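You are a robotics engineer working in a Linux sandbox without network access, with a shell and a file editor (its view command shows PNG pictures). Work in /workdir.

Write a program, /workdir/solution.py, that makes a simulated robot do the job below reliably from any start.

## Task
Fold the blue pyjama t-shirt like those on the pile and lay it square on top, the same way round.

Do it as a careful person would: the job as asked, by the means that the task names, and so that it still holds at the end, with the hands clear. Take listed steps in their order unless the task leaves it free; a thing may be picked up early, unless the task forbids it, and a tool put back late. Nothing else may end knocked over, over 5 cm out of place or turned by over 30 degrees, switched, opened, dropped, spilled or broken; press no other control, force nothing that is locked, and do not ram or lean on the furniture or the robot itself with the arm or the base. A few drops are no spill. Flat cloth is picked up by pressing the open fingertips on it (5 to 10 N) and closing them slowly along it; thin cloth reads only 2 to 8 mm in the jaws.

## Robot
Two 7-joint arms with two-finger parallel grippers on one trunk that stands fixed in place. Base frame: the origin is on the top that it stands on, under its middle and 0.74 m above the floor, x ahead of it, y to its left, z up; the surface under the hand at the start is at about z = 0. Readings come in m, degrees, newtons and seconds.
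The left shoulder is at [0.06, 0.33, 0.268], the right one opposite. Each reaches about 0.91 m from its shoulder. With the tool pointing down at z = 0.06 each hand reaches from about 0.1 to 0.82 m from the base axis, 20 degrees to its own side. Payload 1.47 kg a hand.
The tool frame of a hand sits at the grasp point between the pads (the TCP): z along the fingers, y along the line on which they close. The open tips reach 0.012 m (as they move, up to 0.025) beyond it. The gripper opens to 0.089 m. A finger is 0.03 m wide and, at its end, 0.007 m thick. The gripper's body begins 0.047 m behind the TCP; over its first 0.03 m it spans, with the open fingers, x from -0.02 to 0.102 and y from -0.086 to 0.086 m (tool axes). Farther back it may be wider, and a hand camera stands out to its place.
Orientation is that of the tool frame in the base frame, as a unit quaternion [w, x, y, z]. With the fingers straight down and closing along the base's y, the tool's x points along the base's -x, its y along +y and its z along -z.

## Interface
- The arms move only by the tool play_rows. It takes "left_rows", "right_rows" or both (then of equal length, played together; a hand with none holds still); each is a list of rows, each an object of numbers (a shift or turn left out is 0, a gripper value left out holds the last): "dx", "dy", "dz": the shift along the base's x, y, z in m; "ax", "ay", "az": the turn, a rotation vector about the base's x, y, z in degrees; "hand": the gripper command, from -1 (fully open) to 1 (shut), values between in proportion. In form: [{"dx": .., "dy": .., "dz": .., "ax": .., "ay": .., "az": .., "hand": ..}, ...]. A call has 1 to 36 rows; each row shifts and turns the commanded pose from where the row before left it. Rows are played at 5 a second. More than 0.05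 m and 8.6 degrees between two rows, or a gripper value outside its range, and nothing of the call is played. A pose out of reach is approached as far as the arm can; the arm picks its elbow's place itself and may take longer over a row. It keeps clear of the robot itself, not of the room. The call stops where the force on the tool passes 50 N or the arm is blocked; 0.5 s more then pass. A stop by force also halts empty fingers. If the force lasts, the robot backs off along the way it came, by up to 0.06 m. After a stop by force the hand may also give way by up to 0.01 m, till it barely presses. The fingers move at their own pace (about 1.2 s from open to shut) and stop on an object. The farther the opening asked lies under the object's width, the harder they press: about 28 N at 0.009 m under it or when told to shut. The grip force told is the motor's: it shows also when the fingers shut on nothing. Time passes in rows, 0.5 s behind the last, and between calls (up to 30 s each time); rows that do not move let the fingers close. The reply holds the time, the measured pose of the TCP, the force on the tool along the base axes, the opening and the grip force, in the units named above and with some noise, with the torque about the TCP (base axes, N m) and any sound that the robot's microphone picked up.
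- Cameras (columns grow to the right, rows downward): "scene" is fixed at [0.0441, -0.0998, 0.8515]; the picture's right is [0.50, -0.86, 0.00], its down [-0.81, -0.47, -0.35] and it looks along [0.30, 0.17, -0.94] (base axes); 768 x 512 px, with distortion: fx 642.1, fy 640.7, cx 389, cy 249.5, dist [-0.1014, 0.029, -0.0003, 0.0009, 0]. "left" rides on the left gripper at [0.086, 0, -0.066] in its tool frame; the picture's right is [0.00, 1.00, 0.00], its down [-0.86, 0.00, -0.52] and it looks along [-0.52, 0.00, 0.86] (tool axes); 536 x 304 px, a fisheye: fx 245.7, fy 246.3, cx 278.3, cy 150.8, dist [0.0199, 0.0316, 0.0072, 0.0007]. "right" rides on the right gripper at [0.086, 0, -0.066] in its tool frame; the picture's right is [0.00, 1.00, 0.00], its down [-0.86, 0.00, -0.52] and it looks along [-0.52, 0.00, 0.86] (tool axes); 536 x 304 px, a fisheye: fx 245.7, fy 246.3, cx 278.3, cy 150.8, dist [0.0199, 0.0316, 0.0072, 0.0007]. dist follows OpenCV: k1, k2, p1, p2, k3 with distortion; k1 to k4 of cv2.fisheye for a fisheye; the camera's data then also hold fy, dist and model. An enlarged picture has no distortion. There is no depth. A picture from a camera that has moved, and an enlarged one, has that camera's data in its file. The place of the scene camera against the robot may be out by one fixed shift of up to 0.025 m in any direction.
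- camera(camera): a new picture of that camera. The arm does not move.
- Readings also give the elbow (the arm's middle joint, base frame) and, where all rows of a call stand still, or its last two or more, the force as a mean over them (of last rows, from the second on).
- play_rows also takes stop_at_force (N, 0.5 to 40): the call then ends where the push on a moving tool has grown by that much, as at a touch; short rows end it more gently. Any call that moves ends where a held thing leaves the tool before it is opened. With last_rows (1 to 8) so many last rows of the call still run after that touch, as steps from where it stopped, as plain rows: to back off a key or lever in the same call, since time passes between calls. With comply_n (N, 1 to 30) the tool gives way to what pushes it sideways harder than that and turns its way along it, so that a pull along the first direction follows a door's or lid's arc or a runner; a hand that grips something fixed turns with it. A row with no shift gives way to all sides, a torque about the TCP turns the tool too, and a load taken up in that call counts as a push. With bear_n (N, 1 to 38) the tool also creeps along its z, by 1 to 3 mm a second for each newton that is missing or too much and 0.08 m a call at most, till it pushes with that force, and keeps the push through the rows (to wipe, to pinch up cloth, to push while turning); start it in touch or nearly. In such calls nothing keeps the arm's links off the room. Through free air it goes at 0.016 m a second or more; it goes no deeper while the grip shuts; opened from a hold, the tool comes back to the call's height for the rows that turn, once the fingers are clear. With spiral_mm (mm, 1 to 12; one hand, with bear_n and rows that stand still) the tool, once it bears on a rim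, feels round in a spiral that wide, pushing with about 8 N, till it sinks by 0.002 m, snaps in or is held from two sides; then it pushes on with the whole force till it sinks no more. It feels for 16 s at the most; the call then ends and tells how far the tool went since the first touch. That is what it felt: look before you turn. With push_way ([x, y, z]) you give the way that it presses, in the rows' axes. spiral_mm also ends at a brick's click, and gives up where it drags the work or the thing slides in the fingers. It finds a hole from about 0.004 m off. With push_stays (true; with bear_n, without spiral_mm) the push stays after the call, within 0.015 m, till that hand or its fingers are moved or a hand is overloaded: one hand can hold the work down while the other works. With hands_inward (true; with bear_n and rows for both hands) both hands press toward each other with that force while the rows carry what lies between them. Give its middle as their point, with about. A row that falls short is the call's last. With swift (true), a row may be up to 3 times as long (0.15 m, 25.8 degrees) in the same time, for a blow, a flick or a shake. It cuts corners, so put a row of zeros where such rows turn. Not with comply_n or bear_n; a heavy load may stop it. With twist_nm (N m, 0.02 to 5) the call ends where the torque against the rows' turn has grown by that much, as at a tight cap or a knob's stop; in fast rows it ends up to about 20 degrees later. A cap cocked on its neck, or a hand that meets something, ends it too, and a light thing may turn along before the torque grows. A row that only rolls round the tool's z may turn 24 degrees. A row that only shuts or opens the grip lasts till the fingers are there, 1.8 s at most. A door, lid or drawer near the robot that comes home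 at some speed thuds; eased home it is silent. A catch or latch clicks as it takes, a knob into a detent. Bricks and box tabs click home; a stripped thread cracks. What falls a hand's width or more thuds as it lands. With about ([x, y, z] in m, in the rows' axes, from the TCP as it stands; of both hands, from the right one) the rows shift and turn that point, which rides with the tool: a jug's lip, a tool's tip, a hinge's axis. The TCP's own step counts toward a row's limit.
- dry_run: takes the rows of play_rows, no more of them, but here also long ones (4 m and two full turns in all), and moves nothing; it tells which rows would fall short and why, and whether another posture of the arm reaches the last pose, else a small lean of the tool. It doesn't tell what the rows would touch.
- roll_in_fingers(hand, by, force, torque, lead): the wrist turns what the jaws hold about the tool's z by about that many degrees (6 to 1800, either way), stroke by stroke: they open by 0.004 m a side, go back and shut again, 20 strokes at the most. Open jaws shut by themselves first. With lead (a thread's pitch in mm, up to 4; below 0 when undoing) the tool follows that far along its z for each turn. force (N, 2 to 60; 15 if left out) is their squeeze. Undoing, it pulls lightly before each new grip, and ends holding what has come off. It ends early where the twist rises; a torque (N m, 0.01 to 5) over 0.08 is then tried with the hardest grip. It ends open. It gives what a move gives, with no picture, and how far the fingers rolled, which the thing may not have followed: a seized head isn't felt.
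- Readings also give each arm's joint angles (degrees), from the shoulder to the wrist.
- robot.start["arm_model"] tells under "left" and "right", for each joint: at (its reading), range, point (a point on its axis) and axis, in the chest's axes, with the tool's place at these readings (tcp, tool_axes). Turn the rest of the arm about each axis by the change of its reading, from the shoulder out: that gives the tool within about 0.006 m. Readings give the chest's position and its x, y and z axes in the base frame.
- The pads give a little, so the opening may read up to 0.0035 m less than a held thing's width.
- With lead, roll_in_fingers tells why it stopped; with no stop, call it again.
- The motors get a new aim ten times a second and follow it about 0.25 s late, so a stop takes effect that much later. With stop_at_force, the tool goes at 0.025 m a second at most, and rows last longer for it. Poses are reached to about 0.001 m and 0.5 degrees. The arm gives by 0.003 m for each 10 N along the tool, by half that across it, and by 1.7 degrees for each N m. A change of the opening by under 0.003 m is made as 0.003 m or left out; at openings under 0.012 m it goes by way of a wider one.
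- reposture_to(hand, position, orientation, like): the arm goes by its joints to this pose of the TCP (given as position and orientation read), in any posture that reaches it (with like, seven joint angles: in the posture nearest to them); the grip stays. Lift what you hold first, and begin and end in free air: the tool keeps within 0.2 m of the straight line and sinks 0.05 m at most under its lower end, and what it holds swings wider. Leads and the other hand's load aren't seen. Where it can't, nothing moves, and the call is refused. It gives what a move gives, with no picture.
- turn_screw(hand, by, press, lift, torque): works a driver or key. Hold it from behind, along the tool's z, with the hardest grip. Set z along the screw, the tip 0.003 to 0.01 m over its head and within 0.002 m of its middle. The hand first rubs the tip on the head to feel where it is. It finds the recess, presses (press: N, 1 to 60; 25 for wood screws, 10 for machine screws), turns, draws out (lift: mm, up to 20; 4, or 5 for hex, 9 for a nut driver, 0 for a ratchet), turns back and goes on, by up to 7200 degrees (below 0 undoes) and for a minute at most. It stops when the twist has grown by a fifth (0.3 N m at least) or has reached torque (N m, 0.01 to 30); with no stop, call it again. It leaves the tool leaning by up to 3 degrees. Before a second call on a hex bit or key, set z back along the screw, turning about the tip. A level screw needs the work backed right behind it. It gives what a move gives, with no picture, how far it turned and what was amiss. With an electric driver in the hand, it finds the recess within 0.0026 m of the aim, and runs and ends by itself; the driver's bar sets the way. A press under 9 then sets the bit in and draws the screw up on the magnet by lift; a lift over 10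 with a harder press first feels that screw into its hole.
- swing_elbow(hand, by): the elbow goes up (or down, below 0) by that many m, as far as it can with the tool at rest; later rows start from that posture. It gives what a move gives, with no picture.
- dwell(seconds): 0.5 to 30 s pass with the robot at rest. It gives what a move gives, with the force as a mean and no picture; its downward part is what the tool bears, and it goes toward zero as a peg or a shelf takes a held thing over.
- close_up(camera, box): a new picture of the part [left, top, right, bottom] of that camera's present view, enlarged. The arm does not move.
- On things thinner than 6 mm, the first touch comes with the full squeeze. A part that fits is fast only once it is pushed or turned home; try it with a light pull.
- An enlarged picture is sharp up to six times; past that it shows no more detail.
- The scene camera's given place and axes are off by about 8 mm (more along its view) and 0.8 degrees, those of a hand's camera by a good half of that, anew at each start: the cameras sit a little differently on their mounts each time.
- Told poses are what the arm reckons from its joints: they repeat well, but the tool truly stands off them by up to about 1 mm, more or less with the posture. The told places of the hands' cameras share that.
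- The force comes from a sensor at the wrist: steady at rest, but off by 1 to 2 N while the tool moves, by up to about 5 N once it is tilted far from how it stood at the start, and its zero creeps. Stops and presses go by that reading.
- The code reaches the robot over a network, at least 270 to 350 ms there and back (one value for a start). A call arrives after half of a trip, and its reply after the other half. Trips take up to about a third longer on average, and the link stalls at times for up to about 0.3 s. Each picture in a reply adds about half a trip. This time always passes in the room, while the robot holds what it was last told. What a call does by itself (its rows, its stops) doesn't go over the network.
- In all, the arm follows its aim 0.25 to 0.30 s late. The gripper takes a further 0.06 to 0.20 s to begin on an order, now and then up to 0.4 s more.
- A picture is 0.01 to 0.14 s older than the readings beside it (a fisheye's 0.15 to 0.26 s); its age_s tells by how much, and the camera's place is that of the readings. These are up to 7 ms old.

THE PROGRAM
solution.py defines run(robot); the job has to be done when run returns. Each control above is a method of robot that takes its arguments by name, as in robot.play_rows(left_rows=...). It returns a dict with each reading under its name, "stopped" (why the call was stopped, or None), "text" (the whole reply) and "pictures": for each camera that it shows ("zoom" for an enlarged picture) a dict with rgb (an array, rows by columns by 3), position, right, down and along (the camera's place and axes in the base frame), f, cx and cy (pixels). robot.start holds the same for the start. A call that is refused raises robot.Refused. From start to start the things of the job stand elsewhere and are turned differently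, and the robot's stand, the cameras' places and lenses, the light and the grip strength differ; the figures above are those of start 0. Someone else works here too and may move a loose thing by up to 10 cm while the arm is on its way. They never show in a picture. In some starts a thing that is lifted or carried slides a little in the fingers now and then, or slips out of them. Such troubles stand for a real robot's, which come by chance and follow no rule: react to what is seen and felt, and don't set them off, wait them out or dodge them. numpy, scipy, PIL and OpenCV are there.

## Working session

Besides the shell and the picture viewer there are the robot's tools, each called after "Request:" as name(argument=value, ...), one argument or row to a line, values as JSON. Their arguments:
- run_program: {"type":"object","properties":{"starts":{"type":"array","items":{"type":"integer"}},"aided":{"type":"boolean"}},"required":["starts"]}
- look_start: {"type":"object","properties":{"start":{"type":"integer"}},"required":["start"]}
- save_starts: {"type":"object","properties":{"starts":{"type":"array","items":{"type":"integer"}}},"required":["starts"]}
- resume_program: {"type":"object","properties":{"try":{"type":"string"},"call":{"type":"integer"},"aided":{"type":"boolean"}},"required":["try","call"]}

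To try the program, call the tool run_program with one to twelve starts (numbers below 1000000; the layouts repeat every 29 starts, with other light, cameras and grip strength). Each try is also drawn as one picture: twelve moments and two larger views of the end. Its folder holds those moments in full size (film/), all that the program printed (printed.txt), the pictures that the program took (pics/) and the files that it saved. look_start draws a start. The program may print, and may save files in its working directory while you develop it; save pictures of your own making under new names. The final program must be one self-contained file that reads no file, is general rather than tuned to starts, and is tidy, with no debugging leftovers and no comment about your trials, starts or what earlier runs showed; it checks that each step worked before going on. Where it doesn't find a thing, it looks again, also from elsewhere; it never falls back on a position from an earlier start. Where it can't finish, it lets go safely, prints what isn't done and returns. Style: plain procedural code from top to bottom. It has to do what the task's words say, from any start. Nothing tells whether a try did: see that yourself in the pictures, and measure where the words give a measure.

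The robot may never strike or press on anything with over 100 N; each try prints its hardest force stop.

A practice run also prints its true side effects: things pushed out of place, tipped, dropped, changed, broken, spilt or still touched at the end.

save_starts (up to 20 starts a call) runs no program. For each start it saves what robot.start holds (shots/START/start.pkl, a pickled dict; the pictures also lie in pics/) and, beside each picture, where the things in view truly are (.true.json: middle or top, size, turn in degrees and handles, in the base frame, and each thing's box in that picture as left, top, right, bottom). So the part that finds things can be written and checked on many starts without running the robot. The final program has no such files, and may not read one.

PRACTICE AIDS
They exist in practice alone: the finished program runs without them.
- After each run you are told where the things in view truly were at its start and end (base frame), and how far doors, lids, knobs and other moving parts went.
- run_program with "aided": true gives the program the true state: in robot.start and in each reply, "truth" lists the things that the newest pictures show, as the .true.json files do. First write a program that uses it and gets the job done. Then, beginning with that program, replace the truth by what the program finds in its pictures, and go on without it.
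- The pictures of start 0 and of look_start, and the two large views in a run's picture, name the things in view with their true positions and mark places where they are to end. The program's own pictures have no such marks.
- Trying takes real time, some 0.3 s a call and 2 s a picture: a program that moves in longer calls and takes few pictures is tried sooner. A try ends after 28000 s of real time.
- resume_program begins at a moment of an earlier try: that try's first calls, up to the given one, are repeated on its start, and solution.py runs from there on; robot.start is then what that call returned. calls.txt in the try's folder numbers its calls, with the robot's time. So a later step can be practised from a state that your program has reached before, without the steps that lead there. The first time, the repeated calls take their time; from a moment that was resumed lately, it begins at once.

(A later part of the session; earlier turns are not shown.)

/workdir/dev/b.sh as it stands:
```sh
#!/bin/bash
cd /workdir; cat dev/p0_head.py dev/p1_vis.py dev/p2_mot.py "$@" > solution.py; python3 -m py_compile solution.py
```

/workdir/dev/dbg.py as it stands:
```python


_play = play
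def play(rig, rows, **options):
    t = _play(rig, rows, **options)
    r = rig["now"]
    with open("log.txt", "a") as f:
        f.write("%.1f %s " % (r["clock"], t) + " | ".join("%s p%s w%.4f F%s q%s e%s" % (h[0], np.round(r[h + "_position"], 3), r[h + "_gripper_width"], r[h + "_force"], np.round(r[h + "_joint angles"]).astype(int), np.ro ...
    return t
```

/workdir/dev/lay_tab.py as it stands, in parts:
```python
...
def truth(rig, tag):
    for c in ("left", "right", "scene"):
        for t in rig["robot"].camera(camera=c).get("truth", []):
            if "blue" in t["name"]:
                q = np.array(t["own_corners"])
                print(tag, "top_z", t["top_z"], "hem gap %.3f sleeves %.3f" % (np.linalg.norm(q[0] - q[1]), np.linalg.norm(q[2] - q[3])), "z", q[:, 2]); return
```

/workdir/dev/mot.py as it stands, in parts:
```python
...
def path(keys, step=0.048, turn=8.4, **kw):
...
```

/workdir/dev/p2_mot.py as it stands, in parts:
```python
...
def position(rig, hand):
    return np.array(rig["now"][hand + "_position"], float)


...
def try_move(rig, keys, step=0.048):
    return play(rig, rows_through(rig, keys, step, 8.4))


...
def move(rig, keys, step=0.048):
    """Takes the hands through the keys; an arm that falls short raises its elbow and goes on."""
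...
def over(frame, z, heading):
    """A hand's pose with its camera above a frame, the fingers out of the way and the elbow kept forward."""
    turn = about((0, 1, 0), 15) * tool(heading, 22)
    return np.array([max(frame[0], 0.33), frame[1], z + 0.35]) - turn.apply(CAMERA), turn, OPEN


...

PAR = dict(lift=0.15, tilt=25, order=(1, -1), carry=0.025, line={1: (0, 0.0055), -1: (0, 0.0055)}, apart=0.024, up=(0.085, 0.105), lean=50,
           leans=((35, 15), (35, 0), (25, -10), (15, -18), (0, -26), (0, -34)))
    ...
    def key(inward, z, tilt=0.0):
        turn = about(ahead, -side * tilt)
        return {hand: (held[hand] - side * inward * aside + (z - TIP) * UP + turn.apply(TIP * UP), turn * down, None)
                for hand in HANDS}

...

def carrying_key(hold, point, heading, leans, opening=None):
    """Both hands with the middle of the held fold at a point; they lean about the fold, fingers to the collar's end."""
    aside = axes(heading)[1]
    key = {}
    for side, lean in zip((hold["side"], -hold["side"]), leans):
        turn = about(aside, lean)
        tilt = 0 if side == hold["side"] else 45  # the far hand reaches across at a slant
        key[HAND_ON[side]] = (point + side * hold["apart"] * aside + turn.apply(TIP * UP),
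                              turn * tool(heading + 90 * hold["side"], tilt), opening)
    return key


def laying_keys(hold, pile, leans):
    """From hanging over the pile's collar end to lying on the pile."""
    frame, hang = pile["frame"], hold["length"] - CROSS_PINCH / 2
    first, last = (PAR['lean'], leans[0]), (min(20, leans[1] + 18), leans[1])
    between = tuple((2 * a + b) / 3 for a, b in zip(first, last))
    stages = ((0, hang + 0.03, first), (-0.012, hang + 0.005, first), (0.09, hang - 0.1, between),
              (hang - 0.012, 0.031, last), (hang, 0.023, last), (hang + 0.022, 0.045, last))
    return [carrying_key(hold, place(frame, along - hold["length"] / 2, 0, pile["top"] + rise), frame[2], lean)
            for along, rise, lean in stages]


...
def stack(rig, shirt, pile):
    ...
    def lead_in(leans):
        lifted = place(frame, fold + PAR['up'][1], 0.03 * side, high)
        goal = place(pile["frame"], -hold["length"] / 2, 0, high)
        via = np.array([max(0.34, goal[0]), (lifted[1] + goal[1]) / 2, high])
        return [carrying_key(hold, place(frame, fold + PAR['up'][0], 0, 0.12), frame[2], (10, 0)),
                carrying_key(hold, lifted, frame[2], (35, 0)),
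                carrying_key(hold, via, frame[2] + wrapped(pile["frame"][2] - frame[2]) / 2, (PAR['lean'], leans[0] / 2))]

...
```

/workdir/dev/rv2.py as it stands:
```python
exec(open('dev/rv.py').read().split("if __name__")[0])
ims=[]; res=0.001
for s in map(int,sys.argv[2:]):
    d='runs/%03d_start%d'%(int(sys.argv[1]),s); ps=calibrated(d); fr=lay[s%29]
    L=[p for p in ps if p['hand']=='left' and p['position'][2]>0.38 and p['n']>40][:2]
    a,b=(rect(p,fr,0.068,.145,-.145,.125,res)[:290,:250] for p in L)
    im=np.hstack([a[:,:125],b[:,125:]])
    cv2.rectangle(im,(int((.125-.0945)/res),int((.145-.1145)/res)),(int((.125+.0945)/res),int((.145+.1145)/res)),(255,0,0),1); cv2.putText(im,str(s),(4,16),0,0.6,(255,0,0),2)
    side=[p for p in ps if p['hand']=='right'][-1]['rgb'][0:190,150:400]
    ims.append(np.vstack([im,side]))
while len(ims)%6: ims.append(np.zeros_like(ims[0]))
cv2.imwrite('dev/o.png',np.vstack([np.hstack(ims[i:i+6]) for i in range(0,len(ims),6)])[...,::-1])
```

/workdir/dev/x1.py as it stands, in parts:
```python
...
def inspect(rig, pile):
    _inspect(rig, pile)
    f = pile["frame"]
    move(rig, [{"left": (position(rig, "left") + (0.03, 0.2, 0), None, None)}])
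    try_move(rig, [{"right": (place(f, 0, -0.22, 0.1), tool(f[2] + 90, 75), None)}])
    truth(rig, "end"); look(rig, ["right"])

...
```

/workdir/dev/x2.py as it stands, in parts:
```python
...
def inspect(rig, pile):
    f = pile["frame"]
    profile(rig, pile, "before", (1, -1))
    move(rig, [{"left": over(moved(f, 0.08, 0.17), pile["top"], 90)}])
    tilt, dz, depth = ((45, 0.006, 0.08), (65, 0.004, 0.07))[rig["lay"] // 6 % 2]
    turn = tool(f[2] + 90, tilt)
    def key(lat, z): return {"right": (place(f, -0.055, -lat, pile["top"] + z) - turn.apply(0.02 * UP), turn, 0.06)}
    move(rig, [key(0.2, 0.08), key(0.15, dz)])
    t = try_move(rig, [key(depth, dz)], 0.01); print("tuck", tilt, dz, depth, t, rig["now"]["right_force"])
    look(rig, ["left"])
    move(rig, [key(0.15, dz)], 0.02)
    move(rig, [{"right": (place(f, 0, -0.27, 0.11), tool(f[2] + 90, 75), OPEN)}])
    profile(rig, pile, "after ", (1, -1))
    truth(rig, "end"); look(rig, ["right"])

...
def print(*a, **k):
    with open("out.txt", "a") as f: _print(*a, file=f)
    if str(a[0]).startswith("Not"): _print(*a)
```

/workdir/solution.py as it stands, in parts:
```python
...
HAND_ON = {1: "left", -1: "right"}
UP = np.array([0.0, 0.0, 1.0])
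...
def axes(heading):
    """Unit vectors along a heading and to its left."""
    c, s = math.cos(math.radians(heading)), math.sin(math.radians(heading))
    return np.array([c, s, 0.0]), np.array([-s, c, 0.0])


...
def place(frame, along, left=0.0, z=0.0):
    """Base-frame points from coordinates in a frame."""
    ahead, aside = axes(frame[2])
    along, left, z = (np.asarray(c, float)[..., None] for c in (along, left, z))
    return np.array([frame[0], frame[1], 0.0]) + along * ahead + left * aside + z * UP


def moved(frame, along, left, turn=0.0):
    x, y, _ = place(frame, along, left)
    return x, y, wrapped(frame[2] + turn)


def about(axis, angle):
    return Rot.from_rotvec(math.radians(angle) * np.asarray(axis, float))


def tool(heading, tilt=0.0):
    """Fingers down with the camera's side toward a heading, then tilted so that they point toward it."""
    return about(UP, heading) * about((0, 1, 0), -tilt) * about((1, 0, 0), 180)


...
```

```bash
cd /workdir; for s in 0 18 1 7 2 20 3 9 4 10 5 11; do echo "== $s"; grep -v "DBG \[\|misfit\|pile now\|DBG no\|DBG trouble\|Not done" runs/011_start$s/out.txt | cut -c1-130; done; tail -3 runs/011_start9/log.txt; python3 dev/rv2.py 11 0 18 1 7 2 20 3 4 10 5 11
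```

```text
== 0
V 0 {'line': {1: (0, 0.0055), -1: (0, -0.001)}}
strip [0.178 0.178 0.175 0.172 0.176]
strip top_z 0.027 hem gap 0.058 sleeves 0.087 z [0.002 0.001 0.001 0.005]
DBG leans (35, 15)
lifted top_z 0.312 hem gap 0.101 sleeves 0.068 z [0.099 0.105 0.146 0.157]
before L [97 97 95 89 89 89] R [107 109 103  99  91  87] max 99 111 ends -120 112
tuck 45 0.006 0.08 None [0.1, -0.3, 2.1]
after  L [105 107 103  97  93  91] R [85 97 91 91 87 83] max 109 97 ends -116 116
end top_z 0.098 hem gap 0.096 sleeves 0.061 z [0.064 0.068 0.072 0.087]
== 18
V 0 {'line': {1: (0, 0.0055), -1: (0, -0.001)}}
strip [0.173 0.18  0.178 0.178 0.18 ]
strip top_z 0.025 hem gap 0.053 sleeves 0.044 z [0.002 0.001 0.014 0.005]
DBG leans (35, 0)
lifted top_z 0.315 hem gap 0.098 sleeves 0.032 z [0.097 0.105 0.154 0.16 ]
before L [95 99 97 93 93 91] R [101 105  99  91  85  83] max 99 107 ends -116 114
tuck 65 0.004 0.07 None [0.4, -0.8, 1.3]
after  L [115 119 117 109 105 103] R [77 83 79 75 73 71] max 121 83 ends -112 122
end top_z 0.099 hem gap 0.108 sleeves 0.037 z [0.069 0.08  0.076 0.092]
== 1
V 1 {'apart': 0.015}
strip [0.18  0.179 0.176 0.177 0.186]
strip top_z 0.023 hem gap 0.053 sleeves 0.070 z [0.002 0.002 0.001 0.005]
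DBG leans (35, 15)
lifted top_z 0.311 hem gap 0.089 sleeves 0.042 z [0.102 0.102 0.151 0.138]
before L [91 95 93 89 91 91] R [ 97 117 117 103  93  89] max 95 121 ends -118 114
tuck 45 0.006 0.08 None [-0.8, -1.4, 1.8]
after  L [ 99 101  99  93  93  91] R [ 81 103  95  93  87  87] max 103 103 ends -116 116
end top_z 0.104 hem gap 0.098 sleeves 0.035 z [0.069 0.075 0.068 0.07 ]
== 7
V 1 {'apart': 0.015}
strip [0.174 0.179 0.178 0.177 0.186]
strip top_z 0.026 hem gap 0.051 sleeves 0.022 z [0.002 0.001 0.001 0.009]
DBG leans (35, 15)
lifted top_z 0.312 hem gap 0.088 sleeves 0.037 z [0.104 0.102 0.142 0.149]
before L [99 99 99 95 93 91] R [103 109 107  97  91  85] max 101 111 ends -114 116
== 2
V 2 {'leans': ((0, 0), (15, 0), (25, -10), (15, -18), (0, -26), (0, -34))}
strip [0.178 0.18  0.178 0.178 0.184]
strip top_z 0.022 hem gap 0.053 sleeves 0.083 z [0.002 0.001 0.001 0.004]
DBG leans (0, 0)
lifted top_z 0.312 hem gap 0.091 sleeves 0.060 z [0.104 0.1   0.145 0.148]
before L [99 99 93 91 91 89] R [103 105 107  99  89  83] max 101 109 ends -122 112
tuck 45 0.006 0.08 None [-0.7, 1.0, 5.2]
after  L [109 111 103  99  95  93] R [81 91 85 87 83 81] max 113 97 ends -120 116
end top_z 0.101 hem gap 0.100 sleeves 0.055 z [0.068 0.084 0.07  0.075]
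== 20
V 2 {'leans': ((0, 0), (15, 0), (25, -10), (15, -18), (0, -26), (0, -34))}
strip [0.178 0.18  0.179 0.178 0.182]
strip top_z 0.023 hem gap 0.055 sleeves 0.087 z [0.002 0.001 0.001 0.005]
DBG leans (0, 0)
lifted top_z 0.308 hem gap 0.088 sleeves 0.055 z [0.103 0.104 0.14  0.15 ]
before L [97 99 97 93 91 91] R [ 99 105 107  99  93  89] max 99 111 ends -120 110
tuck 65 0.004 0.07 None [0.7, -0.7, 0.3]
after  L [105 125 121 113 107 103] R [69 79 81 81 79 79] max 125 83 ends -118 124
end top_z 0.103 hem gap 0.093 sleeves 0.040 z [0.067 0.076 0.067 0.081]
== 3
V 3 {'up': (0.02, 0.06)}
strip [0.176 0.182 0.182 0.182 0.186]
strip top_z 0.023 hem gap 0.061 sleeves 0.061 z [0.002 0.001 0.015 0.005]
DBG leans (35, 15)
lifted top_z 0.312 hem gap 0.081 sleeves 0.038 z [0.104 0.102 0.143 0.141]
before L [101 101 101  95  91  91] R [109 109 105  95  91  89] max 103 111 ends -118 114
tuck 45 0.006 0.08 None [-0.8, -0.5, 1.1]
after  L [107 109 107 101  97  93] R [89 95 91 89 87 87] max 111 95 ends -114 116
end top_z 0.099 hem gap 0.089 sleeves 0.020 z [0.076 0.075 0.067 0.084]
== 9
V 3 {'up': (0.02, 0.06)}
strip [0.178 0.18  0.18  0.181 0.186]
strip top_z 0.025 hem gap 0.056 sleeves 0.067 z [0.002 0.001 0.001 0.005]
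DBG leans (35, 15)
lifted top_z 0.309 hem gap 0.101 sleeves 0.032 z [0.102 0.103 0.148 0.135]
before L [109 111 109 103  93  91] R [105 117 111  97  89  87] max 113 121 ends -116 116
== 4
V 4 {'apart': 0.04}
strip [0.178 0.179 0.178 0.179 0.186]
strip top_z 0.025 hem gap 0.051 sleeves 0.087 z [0.002 0.001 0.001 0.005]
DBG leans (35, 0)
lifted top_z 0.317 hem gap 0.080 sleeves 0.057 z [0.106 0.108 0.159 0.151]
before L [ 97 101  99  95  91  89] R [ 87 111 109  95  91  87] max 101 113 ends -112 116
tuck 45 0.006 0.08 None [0.4, -2.1, 2.2]
after  L [101 105 105  97  93  89] R [ 73 103  87  89  89  87] max 105 103 ends -108 118
end top_z 0.1 hem gap 0.073 sleeves 0.053 z [0.072 0.07  0.071 0.083]
== 10
V 4 {'apart': 0.04}
strip [0.18  0.184 0.184 0.182 0.184]
strip top_z 0.027 hem gap 0.060 sleeves 0.010 z [0.002 0.001 0.01  0.018]
DBG leans (35, 15)
lifted top_z 0.315 hem gap 0.072 sleeves 0.013 z [0.112 0.103 0.152 0.152]
before L [111 115 107  99  93  91] R [ 89 101  97  89  85  81] max 115 101 ends -118 118
== 5
V 5 {'line': {1: (0, 0.002), -1: (0, 0.002)}, 'tilt': 35}
strip [0.176 0.178 0.177 0.174 0.18 ]
strip top_z 0.027 hem gap 0.065 sleeves 0.010 z [0.002 0.002 0.001 0.007]
DBG leans (35, 15)
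lifted top_z 0.308 hem gap 0.088 sleeves 0.053 z [0.098 0.101 0.136 0.147]
before L [99 99 95 91 91 87] R [ 95 109 107  95  89  85] max 101 111 ends -122 112
tuck 45 0.006 0.08 None [0.0, -1.4, 1.0]
after  L [111 113 109 101  95  93] R [77 95 89 85 83 83] max 113 95 ends -118 120
end top_z 0.097 hem gap 0.088 sleeves 0.037 z [0.065 0.067 0.067 0.076]
== 11
V 5 {'line': {1: (0, 0.002), -1: (0, 0.002)}, 'tilt': 35}
strip [0.172 0.172 0.172 0.173 0.176]
strip top_z 0.025 hem gap 0.060 sleeves 0.074 z [0.002 0.002 0.001 0.004]
DBG leans (35, 15)
lifted top_z 0.312 hem gap 0.097 sleeves 0.063 z [0.099 0.101 0.159 0.16 ]
before L [99 97 95 93 89 87] R [ 95 107 103  93  87  85] max 101 107 ends -120 116
118.8 None l p[0.307 0.213 0.318] w0.0886 F[0.1, -0.2, 0.8] q[ 13 -21  18 121  -6 102 116] e[0.   0.33 0.56] | r p[ 0.42 -0.05  0.26] w0.0889 F[0.4, -0.9, 0.3] q[  36  -15  -12  138   52   50 -100] e[ 0.04 -0.35  0.56]
122.1 None l p[0.402 0.451 0.318] w0.0886 F[-0.4, 0.0, 0.7] q[ -1 -14  -3 118 -23  90  86] e[0.04 0.33 0.57] | r p[ 0.42 -0.05  0.26] w0.0889 F[0.4, -0.9, 0.3] q[  36  -15  -12  138   52   50 -100] e[ 0.04 -0.35  0.56]
126.6 stopped in row 6 (right hand): the arm was blocked (upper arm on something outside); the commanded pose is now the measured one l p[0.402 0.451 0.318] w0.0886 F[-0.4, 0.0, 0.9] q[ -1 -14  -3 118 -23  90  86] e[0.04 0.33 0.56] | r p[0.305 0.063 0.211] w0.0601 F[0.4, -0.9, 0.5] q[ -20  -50   66  153  112   61 -103] e[-0.12 -0.22  0.47]
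```

View /workdir/dev/o.png

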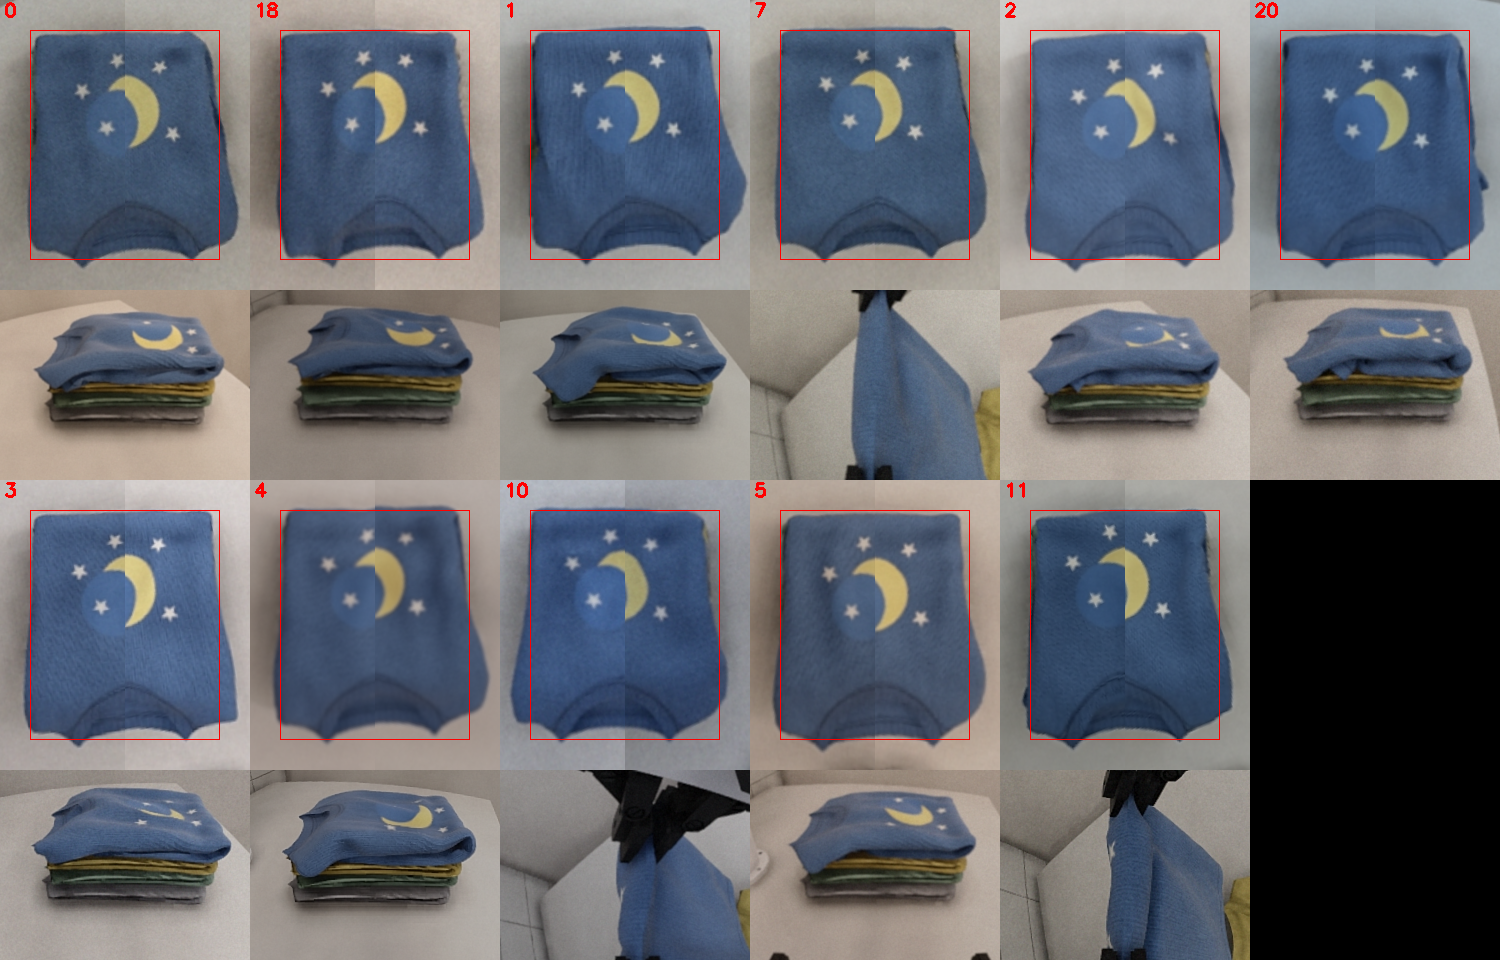

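```bash
cd /workdir
python3 - <<'E'
s=open('dev/p2_mot.py').read()
s=s.replace("lean=50,","lean=50, toe=0, yaw=0, slack=0, slant=45, near_slant=0,")
s=s.replace("def carrying_key(hold, point, heading, leans, opening=None):","def carrying_key(hold, point, heading, leans, opening=None, shape=0):")
s=s.replace('''        turn = about(aside, lean)
        tilt = 0 if side == hold["side"] else 45  # the far hand reaches across at a slant
        key[HAND_ON[side]] = (point + side * hold["apart"] * aside''','''        turn = about(UP, shape * side * -PAR["yaw"]) * about(axes(heading)[0], -side * shape * PAR["toe"]) * about(aside, lean)
        tilt = PAR["near_slant"] if side == hold["side"] else PAR["slant"]  # the far hand reaches across at a slant
        key[HAND_ON[side]] = (point + side * (hold["apart"] - shape * PAR["slack"]) * aside''')
s=s.replace('''frame[2], lean)
            for along, rise, lean in stages]''','''frame[2], lean, shape=shape)
            for (along, rise, lean), shape in zip(stages, (1, 1, 1, 0.2, 0, 0))]''')
s=s.replace("frame[2], (10, 0)),","frame[2], (10, 0), shape=0.6),").replace("frame[2], (35, 0)),","frame[2], (35, 0), shape=1),").replace("leans[0] / 2))]","leans[0] / 2), shape=1)]")
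open('dev/p2_mot.py','w').write(s)
s=open('dev/x2.py').read()
a=s.index("VAR = {"); b=s.index("_survey")
s=s[:a]+'''PAR["line"] = {1: (-.007, .0055), -1: (-.007, .0055)}
VAR = {0: {}, 1: dict(toe=15), 2: dict(slant=20), 3: dict(toe=-15), 4: dict(yaw=15), 5: dict(slack=0.012)}
'''+s[b:]
a=s.index("    move(rig, [{\"left\": over(moved(f, 0.08, 0.17)"); b=s.index("    truth(rig, \"end\")")
s=s[:a]+'''    move(rig, [{"left": (position(rig, "left") + (0.03, 0.2, 0), None, None)}])
    try_move(rig, [{"right": (place(f, 0.03, -0.22, 0.12), tool(f[2] + 100, 70), None)}])
'''+s[b:]
open('dev/x3.py','w').write(s)
E
dev/b.sh dev/dbg.py dev/lay_tab.py dev/x3.py; python3 - <<'E'
import sys; sys.path.insert(0,'/workdir')
from solution import *
import builtins
for k in (dict(toe=15,yaw=0),dict(toe=0,yaw=15)):
    PAR.update(k); key=carrying_key(dict(side=1,apart=.065),np.array([.3,0,.3]),0,(0,0),shape=1)
    builtins.print(k,{h:(np.round(v[1].apply(UP),2),np.round(v[1].apply([1,0,0]),2)) for h,v in key.items()})
E
rm -f out.txt
```

```text
{'toe': 15, 'yaw': 0} {'left': (array([ 0.  , -0.26, -0.97]), array([ 0.  ,  0.97, -0.26])), 'right': (array([ 0.  ,  0.87, -0.5 ]), array([0.  , 0.5 , 0.87]))}
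{'toe': 0, 'yaw': 15} {'left': (array([ 0., -0., -1.]), array([ 0.26,  0.97, -0.  ])), 'right': (array([-0.18,  0.68, -0.71]), array([-0.18,  0.68,  0.71]))}
```

Request:
run_program(
  starts=[0,12,13,19,2,26,3,21,4,28,5,11],
  aided=true,
)

```text
start 0: the program ran to its end; ended at 125 s after 69 calls; force stops 0; side effects: none; picture: runs/012_start0/film.png
truly, at the start (base frame, m): blue pyjama t-shirt middle [0.284, -0.05, 0.002], its own corners (two of the hem, then the upper outer ends) [[0.526, -0.2, 0.002], [0.503, 0.132, 0.002], [0.152, 0.193, 0.003], [0.187, -0.31, 0.003]], the middle of its top edge [0.081, -0.065, 0.002], 100% lying open; folded yellow t-shirt middle [0.368, 0.332, 0.052], turned 65.0 degrees; folded green t-shirt middle [0.369, 0.337, 0.031], turned 66.0 degrees; folded grey t-shirt middle [0.362, 0.332, 0.01], turned 64.0 degrees
truly, at the end (base frame, m): blue pyjama t-shirt middle [0.376, 0.332, 0.076], its own corners (two of the hem, then the upper outer ends) [[0.282, 0.321, 0.073], [0.303, 0.391, 0.071], [0.318, 0.338, 0.068], [0.324, 0.379, 0.081]], the middle of its top edge [0.275, 0.378, 0.064], 29% lying open; folded yellow t-shirt middle [0.368, 0.332, 0.052], turned 65.0 degrees; folded green t-shirt middle [0.369, 0.337, 0.031], turned 66.0 degrees; folded grey t-shirt middle [0.362, 0.332, 0.01], turned 64.0 degrees

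start 12: the program ran to its end; ended at 130 s after 71 calls; force stops 0; side effects: none; picture: runs/012_start12/film.png
truly, at the start (base frame, m): blue pyjama t-shirt middle [0.284, -0.05, 0.002], its own corners (two of the hem, then the upper outer ends) [[0.526, -0.2, 0.002], [0.503, 0.132, 0.002], [0.152, 0.193, 0.003], [0.187, -0.31, 0.003]], the middle of its top edge [0.081, -0.065, 0.002], 100% lying open; folded yellow t-shirt middle [0.302, 0.351, 0.052], turned 120.0 degrees; folded green t-shirt middle [0.296, 0.359, 0.031], turned 121.0 degrees; folded grey t-shirt middle [0.294, 0.351, 0.01], turned 118.0 degrees
truly, at the end (base frame, m): blue pyjama t-shirt middle [0.31, 0.359, 0.075], its own corners (two of the hem, then the upper outer ends) [[0.276, 0.283, 0.075], [0.218, 0.33, 0.07], [0.263, 0.306, 0.075], [0.235, 0.358, 0.078]], the middle of its top edge [0.208, 0.31, 0.064], 29% lying open; folded yellow t-shirt middle [0.302, 0.351, 0.052], turned 120.0 degrees; folded green t-shirt middle [0.296, 0.359, 0.031], turned 121.0 degrees; folded grey t-shirt middle [0.294, 0.351, 0.01], turned 118.0 degrees

start 13: the program ran to its end; ended at 123 s after 69 calls; force stops 0; side effects: none; picture: runs/012_start13/film.png
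truly, at the start (base frame, m): blue pyjama t-shirt middle [0.284, -0.05, 0.002], its own corners (two of the hem, then the upper outer ends) [[0.526, -0.2, 0.002], [0.503, 0.132, 0.002], [0.152, 0.193, 0.003], [0.187, -0.31, 0.003]], the middle of its top edge [0.081, -0.065, 0.002], 100% lying open; folded yellow t-shirt middle [0.304, 0.353, 0.052], turned 86.0 degrees; folded green t-shirt middle [0.301, 0.362, 0.031], turned 87.0 degrees; folded grey t-shirt middle [0.296, 0.359, 0.01], turned 85.0 degrees
truly, at the end (base frame, m): blue pyjama t-shirt middle [0.317, 0.356, 0.077], its own corners (two of the hem, then the upper outer ends) [[0.246, 0.315, 0.069], [0.237, 0.373, 0.073], [0.275, 0.339, 0.075], [0.265, 0.396, 0.081]], the middle of its top edge [0.205, 0.357, 0.064], 28% lying open; folded yellow t-shirt middle [0.304, 0.353, 0.052], turned 86.0 degrees; folded green t-shirt middle [0.301, 0.362, 0.031], turned 87.0 degrees; folded grey t-shirt middle [0.296, 0.359, 0.01], turned 85.0 degrees

start 19: the program ran to its end; ended at 126 s after 69 calls; force stops 0; side effects: none; picture: runs/012_start19/film.png
truly, at the start (base frame, m): blue pyjama t-shirt middle [0.284, -0.05, 0.002], its own corners (two of the hem, then the upper outer ends) [[0.526, -0.2, 0.002], [0.503, 0.132, 0.002], [0.152, 0.193, 0.003], [0.187, -0.31, 0.003]], the middle of its top edge [0.081, -0.065, 0.002], 100% lying open; folded yellow t-shirt middle [0.33, 0.331, 0.052], turned 83.0 degrees; folded green t-shirt middle [0.327, 0.343, 0.031], turned 84.0 degrees; folded grey t-shirt middle [0.322, 0.339, 0.01], turned 81.0 degrees
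truly, at the end (base frame, m): blue pyjama t-shirt middle [0.336, 0.33, 0.077], its own corners (two of the hem, then the upper outer ends) [[0.245, 0.311, 0.067], [0.267, 0.354, 0.067], [0.28, 0.328, 0.067], [0.265, 0.352, 0.078]], the middle of its top edge [0.224, 0.329, 0.064], 29% lying open; folded yellow t-shirt middle [0.33, 0.331, 0.052], turned 83.0 degrees; folded green t-shirt middle [0.327, 0.343, 0.031], turned 84.0 degrees; folded grey t-shirt middle [0.322, 0.339, 0.01], turned 81.0 degrees

start 2: the program ran to its end; ended at 129 s after 69 calls; force stops 0; side effects: none; picture: runs/012_start2/film.png
truly, at the start (base frame, m): blue pyjama t-shirt middle [0.284, -0.05, 0.002], its own corners (two of the hem, then the upper outer ends) [[0.526, -0.2, 0.002], [0.503, 0.132, 0.002], [0.152, 0.193, 0.003], [0.187, -0.31, 0.003]], the middle of its top edge [0.081, -0.065, 0.002], 100% lying open; folded yellow t-shirt middle [0.366, 0.33, 0.052], turned 74.0 degrees; folded green t-shirt middle [0.365, 0.342, 0.031], turned 75.0 degrees; folded grey t-shirt middle [0.358, 0.336, 0.01], turned 73.0 degrees
truly, at the end (base frame, m): blue pyjama t-shirt middle [0.37, 0.33, 0.075], its own corners (two of the hem, then the upper outer ends) [[0.277, 0.314, 0.075], [0.298, 0.371, 0.076], [0.303, 0.345, 0.07], [0.32, 0.372, 0.084]], the middle of its top edge [0.258, 0.355, 0.064], 30% lying open; folded yellow t-shirt middle [0.366, 0.33, 0.052], turned 74.0 degrees; folded green t-shirt middle [0.365, 0.342, 0.031], turned 75.0 degrees; folded grey t-shirt middle [0.358, 0.336, 0.01], turned 73.0 degrees

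start 26: the program ran to its end; ended at 127 s after 68 calls; force stops 0; side effects: none; picture: runs/012_start26/film.png
truly, at the start (base frame, m): blue pyjama t-shirt middle [0.284, -0.05, 0.002], its own corners (two of the hem, then the upper outer ends) [[0.526, -0.2, 0.002], [0.503, 0.132, 0.002], [0.152, 0.193, 0.003], [0.187, -0.31, 0.003]], the middle of its top edge [0.081, -0.065, 0.002], 100% lying open; folded yellow t-shirt middle [0.345, 0.353, 0.052], turned 92.0 degrees; folded green t-shirt middle [0.339, 0.357, 0.031], turned 93.0 degrees; folded grey t-shirt middle [0.335, 0.353, 0.01], turned 91.0 degrees
truly, at the end (base frame, m): blue pyjama t-shirt middle [0.351, 0.353, 0.076], its own corners (two of the hem, then the upper outer ends) [[0.265, 0.302, 0.075], [0.271, 0.376, 0.072], [0.278, 0.342, 0.068], [0.279, 0.364, 0.079]], the middle of its top edge [0.242, 0.338, 0.064], 29% lying open; folded yellow t-shirt middle [0.346, 0.353, 0.052], turned 92.0 degrees; folded green t-shirt middle [0.339, 0.357, 0.031], turned 93.0 degrees; folded grey t-shirt middle [0.335, 0.353, 0.01], turned 91.0 degrees
Not done: a move was cut short (right hand out of reach, approached as far as the arm can: row 1 (row 1: joint 4 at its end (1 is at the shoulder); short by 0.029 m and 0.0 degrees))

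start 3: the program ran to its end; ended at 129 s after 69 calls; force stops 0; side effects: none; picture: runs/012_start3/film.png
truly, at the start (base frame, m): blue pyjama t-shirt middle [0.284, -0.05, 0.002], its own corners (two of the hem, then the upper outer ends) [[0.526, -0.2, 0.002], [0.503, 0.132, 0.002], [0.152, 0.193, 0.003], [0.187, -0.31, 0.003]], the middle of its top edge [0.081, -0.065, 0.002], 100% lying open; folded yellow t-shirt middle [0.335, 0.382, 0.052], turned 80.0 degrees; folded green t-shirt middle [0.333, 0.396, 0.031], turned 81.0 degrees; folded grey t-shirt middle [0.327, 0.39, 0.01], turned 78.0 degrees
truly, at the end (base frame, m): blue pyjama t-shirt middle [0.345, 0.381, 0.076], its own corners (two of the hem, then the upper outer ends) [[0.246, 0.313, 0.07], [0.265, 0.459, 0.066], [0.283, 0.391, 0.074], [0.274, 0.397, 0.078]], the middle of its top edge [0.237, 0.406, 0.065], 29% lying open; folded yellow t-shirt middle [0.335, 0.382, 0.052], turned 80.0 degrees; folded green t-shirt middle [0.333, 0.396, 0.031], turned 81.0 degrees; folded grey t-shirt middle [0.327, 0.39, 0.01], turned 78.0 degrees

start 21: the program ran to its end; ended at 124 s after 69 calls; force stops 0; side effects: none; picture: runs/012_start21/film.png
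truly, at the start (base frame, m): blue pyjama t-shirt middle [0.284, -0.05, 0.002], its own corners (two of the hem, then the upper outer ends) [[0.526, -0.2, 0.002], [0.503, 0.132, 0.002], [0.152, 0.193, 0.003], [0.187, -0.31, 0.003]], the middle of its top edge [0.081, -0.065, 0.002], 100% lying open; folded yellow t-shirt middle [0.333, 0.383, 0.052], turned 78.0 degrees; folded green t-shirt middle [0.332, 0.397, 0.031], turned 79.0 degrees; folded grey t-shirt middle [0.326, 0.391, 0.01], turned 76.0 degrees
truly, at the end (base frame, m): blue pyjama t-shirt middle [0.34, 0.383, 0.075], its own corners (two of the hem, then the upper outer ends) [[0.243, 0.318, 0.068], [0.259, 0.461, 0.068], [0.27, 0.392, 0.069], [0.271, 0.397, 0.078]], the middle of its top edge [0.229, 0.399, 0.064], 30% lying open; folded yellow t-shirt middle [0.334, 0.383, 0.052], turned 78.0 degrees; folded green t-shirt middle [0.332, 0.397, 0.031], turned 79.0 degrees; folded grey t-shirt middle [0.326, 0.391, 0.01], turned 76.0 degrees

start 4: the program ran to its end; ended at 132 s after 69 calls; force stops 0; side effects: none; picture: runs/012_start4/film.png
truly, at the start (base frame, m): blue pyjama t-shirt middle [0.284, -0.05, 0.002], its own corners (two of the hem, then the upper outer ends) [[0.526, -0.2, 0.002], [0.503, 0.132, 0.002], [0.152, 0.193, 0.003], [0.187, -0.31, 0.003]], the middle of its top edge [0.081, -0.065, 0.002], 100% lying open; folded yellow t-shirt middle [0.329, 0.38, 0.052], turned 105.0 degrees; folded green t-shirt middle [0.322, 0.383, 0.031], turned 106.0 degrees; folded grey t-shirt middle [0.318, 0.374, 0.01], turned 104.0 degrees
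truly, at the end (base frame, m): blue pyjama t-shirt middle [0.337, 0.385, 0.075], its own corners (two of the hem, then the upper outer ends) [[0.262, 0.289, 0.066], [0.259, 0.391, 0.078], [0.247, 0.375, 0.073], [0.272, 0.38, 0.078]], the middle of its top edge [0.236, 0.347, 0.066], 30% lying open; folded yellow t-shirt middle [0.329, 0.38, 0.052], turned 105.0 degrees; folded green t-shirt middle [0.322, 0.383, 0.031], turned 106.0 degrees; folded grey t-shirt middle [0.318, 0.374, 0.01], turned 104.0 degrees

start 28: the program ran to its end; ended at 126 s after 69 calls; force stops 0; side effects: none; picture: runs/012_start28/film.png
truly, at the start (base frame, m): blue pyjama t-shirt middle [0.284, -0.05, 0.002], its own corners (two of the hem, then the upper outer ends) [[0.526, -0.2, 0.002], [0.503, 0.132, 0.002], [0.152, 0.193, 0.003], [0.187, -0.31, 0.003]], the middle of its top edge [0.081, -0.065, 0.002], 100% lying open; folded yellow t-shirt middle [0.374, 0.278, 0.052], turned 81.0 degrees; folded green t-shirt middle [0.371, 0.291, 0.031], turned 82.0 degrees; folded grey t-shirt middle [0.365, 0.287, 0.01], turned 80.0 degrees
truly, at the end (base frame, m): blue pyjama t-shirt middle [0.386, 0.274, 0.076], its own corners (two of the hem, then the upper outer ends) [[0.288, 0.221, 0.071], [0.311, 0.314, 0.079], [0.306, 0.271, 0.074], [0.333, 0.306, 0.085]], the middle of its top edge [0.28, 0.28, 0.064], 29% lying open; folded yellow t-shirt middle [0.374, 0.278, 0.052], turned 81.0 degrees; folded green t-shirt middle [0.371, 0.291, 0.031], turned 82.0 degrees; folded grey t-shirt middle [0.365, 0.287, 0.01], turned 80.0 degrees

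start 5: the program ran to its end; ended at 129 s after 69 calls; force stops 0; side effects: none; picture: runs/012_start5/film.png
truly, at the start (base frame, m): blue pyjama t-shirt middle [0.284, -0.05, 0.002], its own corners (two of the hem, then the upper outer ends) [[0.526, -0.2, 0.002], [0.503, 0.132, 0.002], [0.152, 0.193, 0.003], [0.187, -0.31, 0.003]], the middle of its top edge [0.081, -0.065, 0.002], 100% lying open; folded yellow t-shirt middle [0.304, 0.38, 0.052], turned 100.0 degrees; folded green t-shirt middle [0.298, 0.381, 0.031], turned 101.0 degrees; folded grey t-shirt middle [0.293, 0.374, 0.01], turned 98.0 degrees
truly, at the end (base frame, m): blue pyjama t-shirt middle [0.31, 0.385, 0.076], its own corners (two of the hem, then the upper outer ends) [[0.232, 0.329, 0.073], [0.224, 0.388, 0.075], [0.24, 0.37, 0.069], [0.251, 0.409, 0.092]], the middle of its top edge [0.2, 0.362, 0.064], 29% lying open; folded yellow t-shirt middle [0.304, 0.38, 0.052], turned 100.0 degrees; folded green t-shirt middle [0.298, 0.381, 0.031], turned 101.0 degrees; folded grey t-shirt middle [0.293, 0.374, 0.01], turned 98.0 degrees

start 11: the program ran to its end; ended at 127 s after 69 calls; force stops 0; side effects: none; picture: runs/012_start11/film.png
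truly, at the start (base frame, m): blue pyjama t-shirt middle [0.284, -0.05, 0.002], its own corners (two of the hem, then the upper outer ends) [[0.526, -0.2, 0.002], [0.503, 0.132, 0.002], [0.152, 0.193, 0.003], [0.187, -0.31, 0.003]], the middle of its top edge [0.081, -0.065, 0.002], 100% lying open; folded yellow t-shirt middle [0.342, 0.347, 0.052], turned 68.0 degrees; folded green t-shirt middle [0.343, 0.354, 0.031], turned 69.0 degrees; folded grey t-shirt middle [0.336, 0.349, 0.01], turned 66.0 degrees
truly, at the end (base frame, m): blue pyjama t-shirt middle [0.35, 0.347, 0.075], its own corners (two of the hem, then the upper outer ends) [[0.258, 0.331, 0.074], [0.277, 0.392, 0.073], [0.286, 0.355, 0.068], [0.298, 0.396, 0.079]], the middle of its top edge [0.239, 0.381, 0.064], 30% lying open; folded yellow t-shirt middle [0.342, 0.347, 0.052], turned 68.0 degrees; folded green t-shirt middle [0.343, 0.354, 0.031], turned 69.0 degrees; folded grey t-shirt middle [0.336, 0.349, 0.01], turned 66.0 degrees
```

```bash
cd /workdir; for s in 0 12 13 19 2 26 3 21 4 28 5 11; do echo "== $s $(grep '^V\|^strip top\|^lifted' runs/012_start$s/out.txt | sed 's/ z \[.*//' | tr '\n' ' ')"; grep "^before\|^end" runs/012_start$s/out.txt | sed 's/ hem gap.*//' | tr '\n' ' '; echo; done; python3 dev/rv2.py 12 0 12 13 19 2 26 3 21 4 28 5 11
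```

```text
== 0 V 0 {} strip top_z 0.024 hem gap 0.039 sleeves 0.068 lifted top_z 0.308 hem gap 0.068 sleeves 0.055 
before L [107 109 105 101  91  87] R [ 91 103  99  89  83  79] max 109 103 ends -116 114 end top_z 0.101 
== 12 V 0 {} strip top_z 0.022 hem gap 0.034 sleeves 0.065 lifted top_z 0.313 hem gap 0.071 sleeves 0.067 
before L [103 109 105  99  93  85] R [91 97 97 93 85 79] max 111 101 ends -114 116 end top_z 0.099 
== 13 V 1 {'toe': 15} strip top_z 0.024 hem gap 0.048 sleeves 0.077 lifted top_z 0.316 hem gap 0.050 sleeves 0.072 
before L [107 105 105  99  93  89] R [95 99 95 87 83 83] max 107 99 ends -116 116 end top_z 0.103 
== 19 V 1 {'toe': 15} strip top_z 0.025 hem gap 0.043 sleeves 0.022 lifted top_z 0.31 hem gap 0.038 sleeves 0.045 
before L [97 97 95 91 89 87] R [103 111 109  97  87  77] max 99 111 ends -122 112 end top_z 0.098 
== 2 V 2 {'slant': 20} strip top_z 0.023 hem gap 0.038 sleeves 0.067 lifted top_z 0.312 hem gap 0.047 sleeves 0.054 
before L [111 109 105  97  89  83] R [107 105 101  91  89  89] max 111 109 ends -122 112 end top_z 0.097 
== 26 V 2 {'slant': 20} strip top_z 0.024 hem gap 0.040 sleeves 0.073 lifted top_z 0.314 hem gap 0.060 sleeves 0.048 

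== 3 V 3 {'toe': -15} strip top_z 0.027 hem gap 0.053 sleeves 0.074 lifted top_z 0.313 hem gap 0.140 sleeves 0.025 
before L [ 87 121 115  95  89  83] R [103 111 109  95  93  85] max 123 113 ends -112 118 end top_z 0.101 
== 21 V 3 {'toe': -15} strip top_z 0.023 hem gap 0.039 sleeves 0.077 lifted top_z 0.305 hem gap 0.125 sleeves 0.024 
before L [113 113 109  97  91  89] R [ 89 113 115  95  87  81] max 115 117 ends -118 112 end top_z 0.102 
== 4 V 4 {'yaw': 15} strip top_z 0.022 hem gap 0.034 sleeves 0.074 lifted top_z 0.318 hem gap 0.076 sleeves 0.036 
before L [ 91 105 107 105  97  87] R [ 99 113 107  95  87  79] max 107 115 ends -114 116 end top_z 0.1 
== 28 V 4 {'yaw': 15} strip top_z 0.023 hem gap 0.047 sleeves 0.079 lifted top_z 0.315 hem gap 0.077 sleeves 0.064 
before L [103 105 103  97  91  87] R [ 95 111 107  95  89  85] max 105 111 ends -114 116 end top_z 0.104 
== 5 V 5 {'slack': 0.012} strip top_z 0.024 hem gap 0.044 sleeves 0.081 lifted top_z 0.311 hem gap 0.055 sleeves 0.061 
before L [107 107 105  99  91  83] R [97 99 95 89 85 81] max 111 99 ends -116 112 end top_z 0.099 
== 11 V 5 {'slack': 0.012} strip top_z 0.025 hem gap 0.041 sleeves 0.006 lifted top_z 0.315 hem gap 0.055 sleeves 0.064 
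before L [109 109 105  99  93  89] R [107 109 103  93  87  81] max 111 111 ends -124 116 end top_z 0.099 Traceback (most recent call last):
  File "/workdir/dev/rv2.py", line 6, in <module>
    a,b=(rect(p,fr,0.068,.145,-.145,.125,res)[:290,:250] for p in L)
    ^^^
ValueError: not enough values to unpack (expected 2, got 0)
```

View /workdir/dev/o.png

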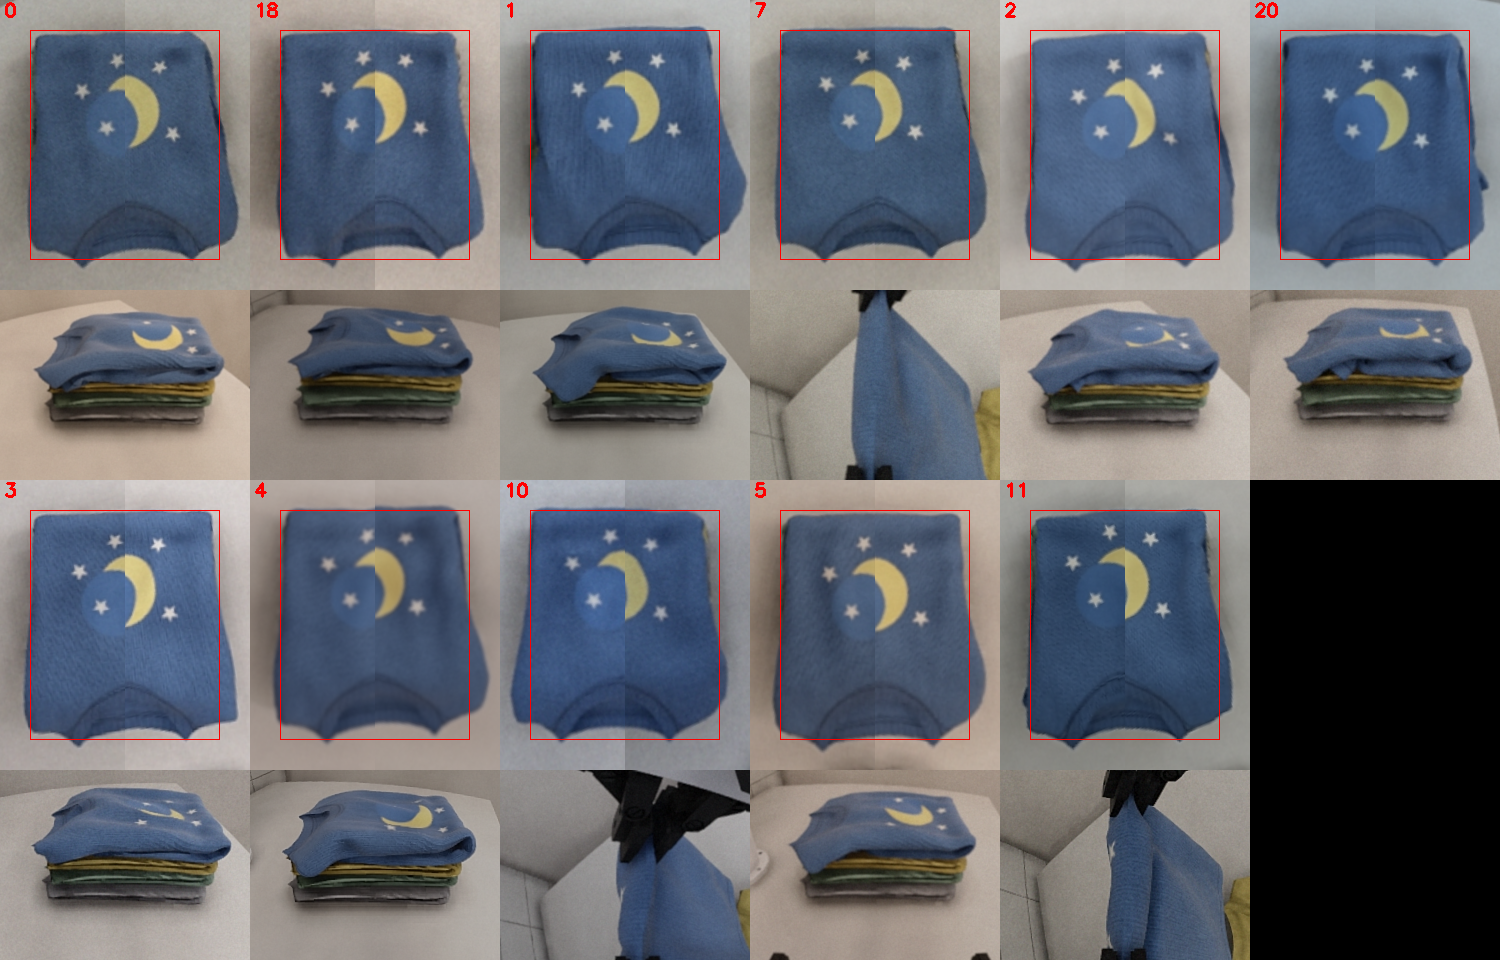

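```bash
cd /workdir; python3 dev/rv2.py 12 0 12 13 19 2 3 21 4 28 5 11; tail -4 runs/012_start26/log.txt | cut -c1-420
```

```text
115.9 None l p[0.461 0.425 0.178] w0.0505 F[-0.3, 0.0, 0.3] q[ -4   8  -7 114  -2  78  82] e[0.15 0.34 0.55] | r p[0.463 0.294 0.18 ] w0.0497 F[0.0, -0.1, 0.2] q[ 46  70  22  20   4  83 -38] e[ 0.25 -0.11  0.32]
118.1 right hand out of reach, approached as far as the arm can: row 2 (row 2: joint 4 at its end (1 is at the shoulder); short by 0.033 m and 0.0 degrees) l p[0.461 0.425 0.211] w0.0888 F[-0.1, 0.1, 0.1] q[ -4   6  -7 111  -3  83  82] e[0.14 0.34 0.55] | r p[0.467 0.259 0.192] w0.0888 F[0.3, 0.1, 0.0] q[ 48  81  21  -3   4  97 -39] e[ 0.24 -0.1   0.27]
122.0 right hand out of reach, approached as far as the arm can: row 1 (row 1: joint 4 at its end (1 is at the shoulder); short by 0.03 m and 0.0 degrees) l p[0.461 0.424 0.22 ] w0.0888 F[0.0, 0.0, 0.2] q[ -4   6  -7 110  -3  84  82] e[0.14 0.34 0.55] | r p[0.468 0.256 0.193] w0.0888 F[0.2, -0.1, -0.2] q[  50   74  132   -4 -108   98  -39] e[ 0.21 -0.1   0.38]
124.8 right hand out of reach, approached as far as the arm can: row 1 (row 1: joint 4 at its end (1 is at the shoulder); short by 0.029 m and 0.0 degrees) l p[0.461 0.425 0.224] w0.0888 F[-0.1, 0.0, -0.3] q[ -4   6  -7 109  -3  85  82] e[0.14 0.34 0.56] | r p[0.469 0.253 0.194] w0.0888 F[0.5, -0.1, -0.1] q[  48   73  154   -5 -129   99  -39] e[ 0.22 -0.12  0.4 ]
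```

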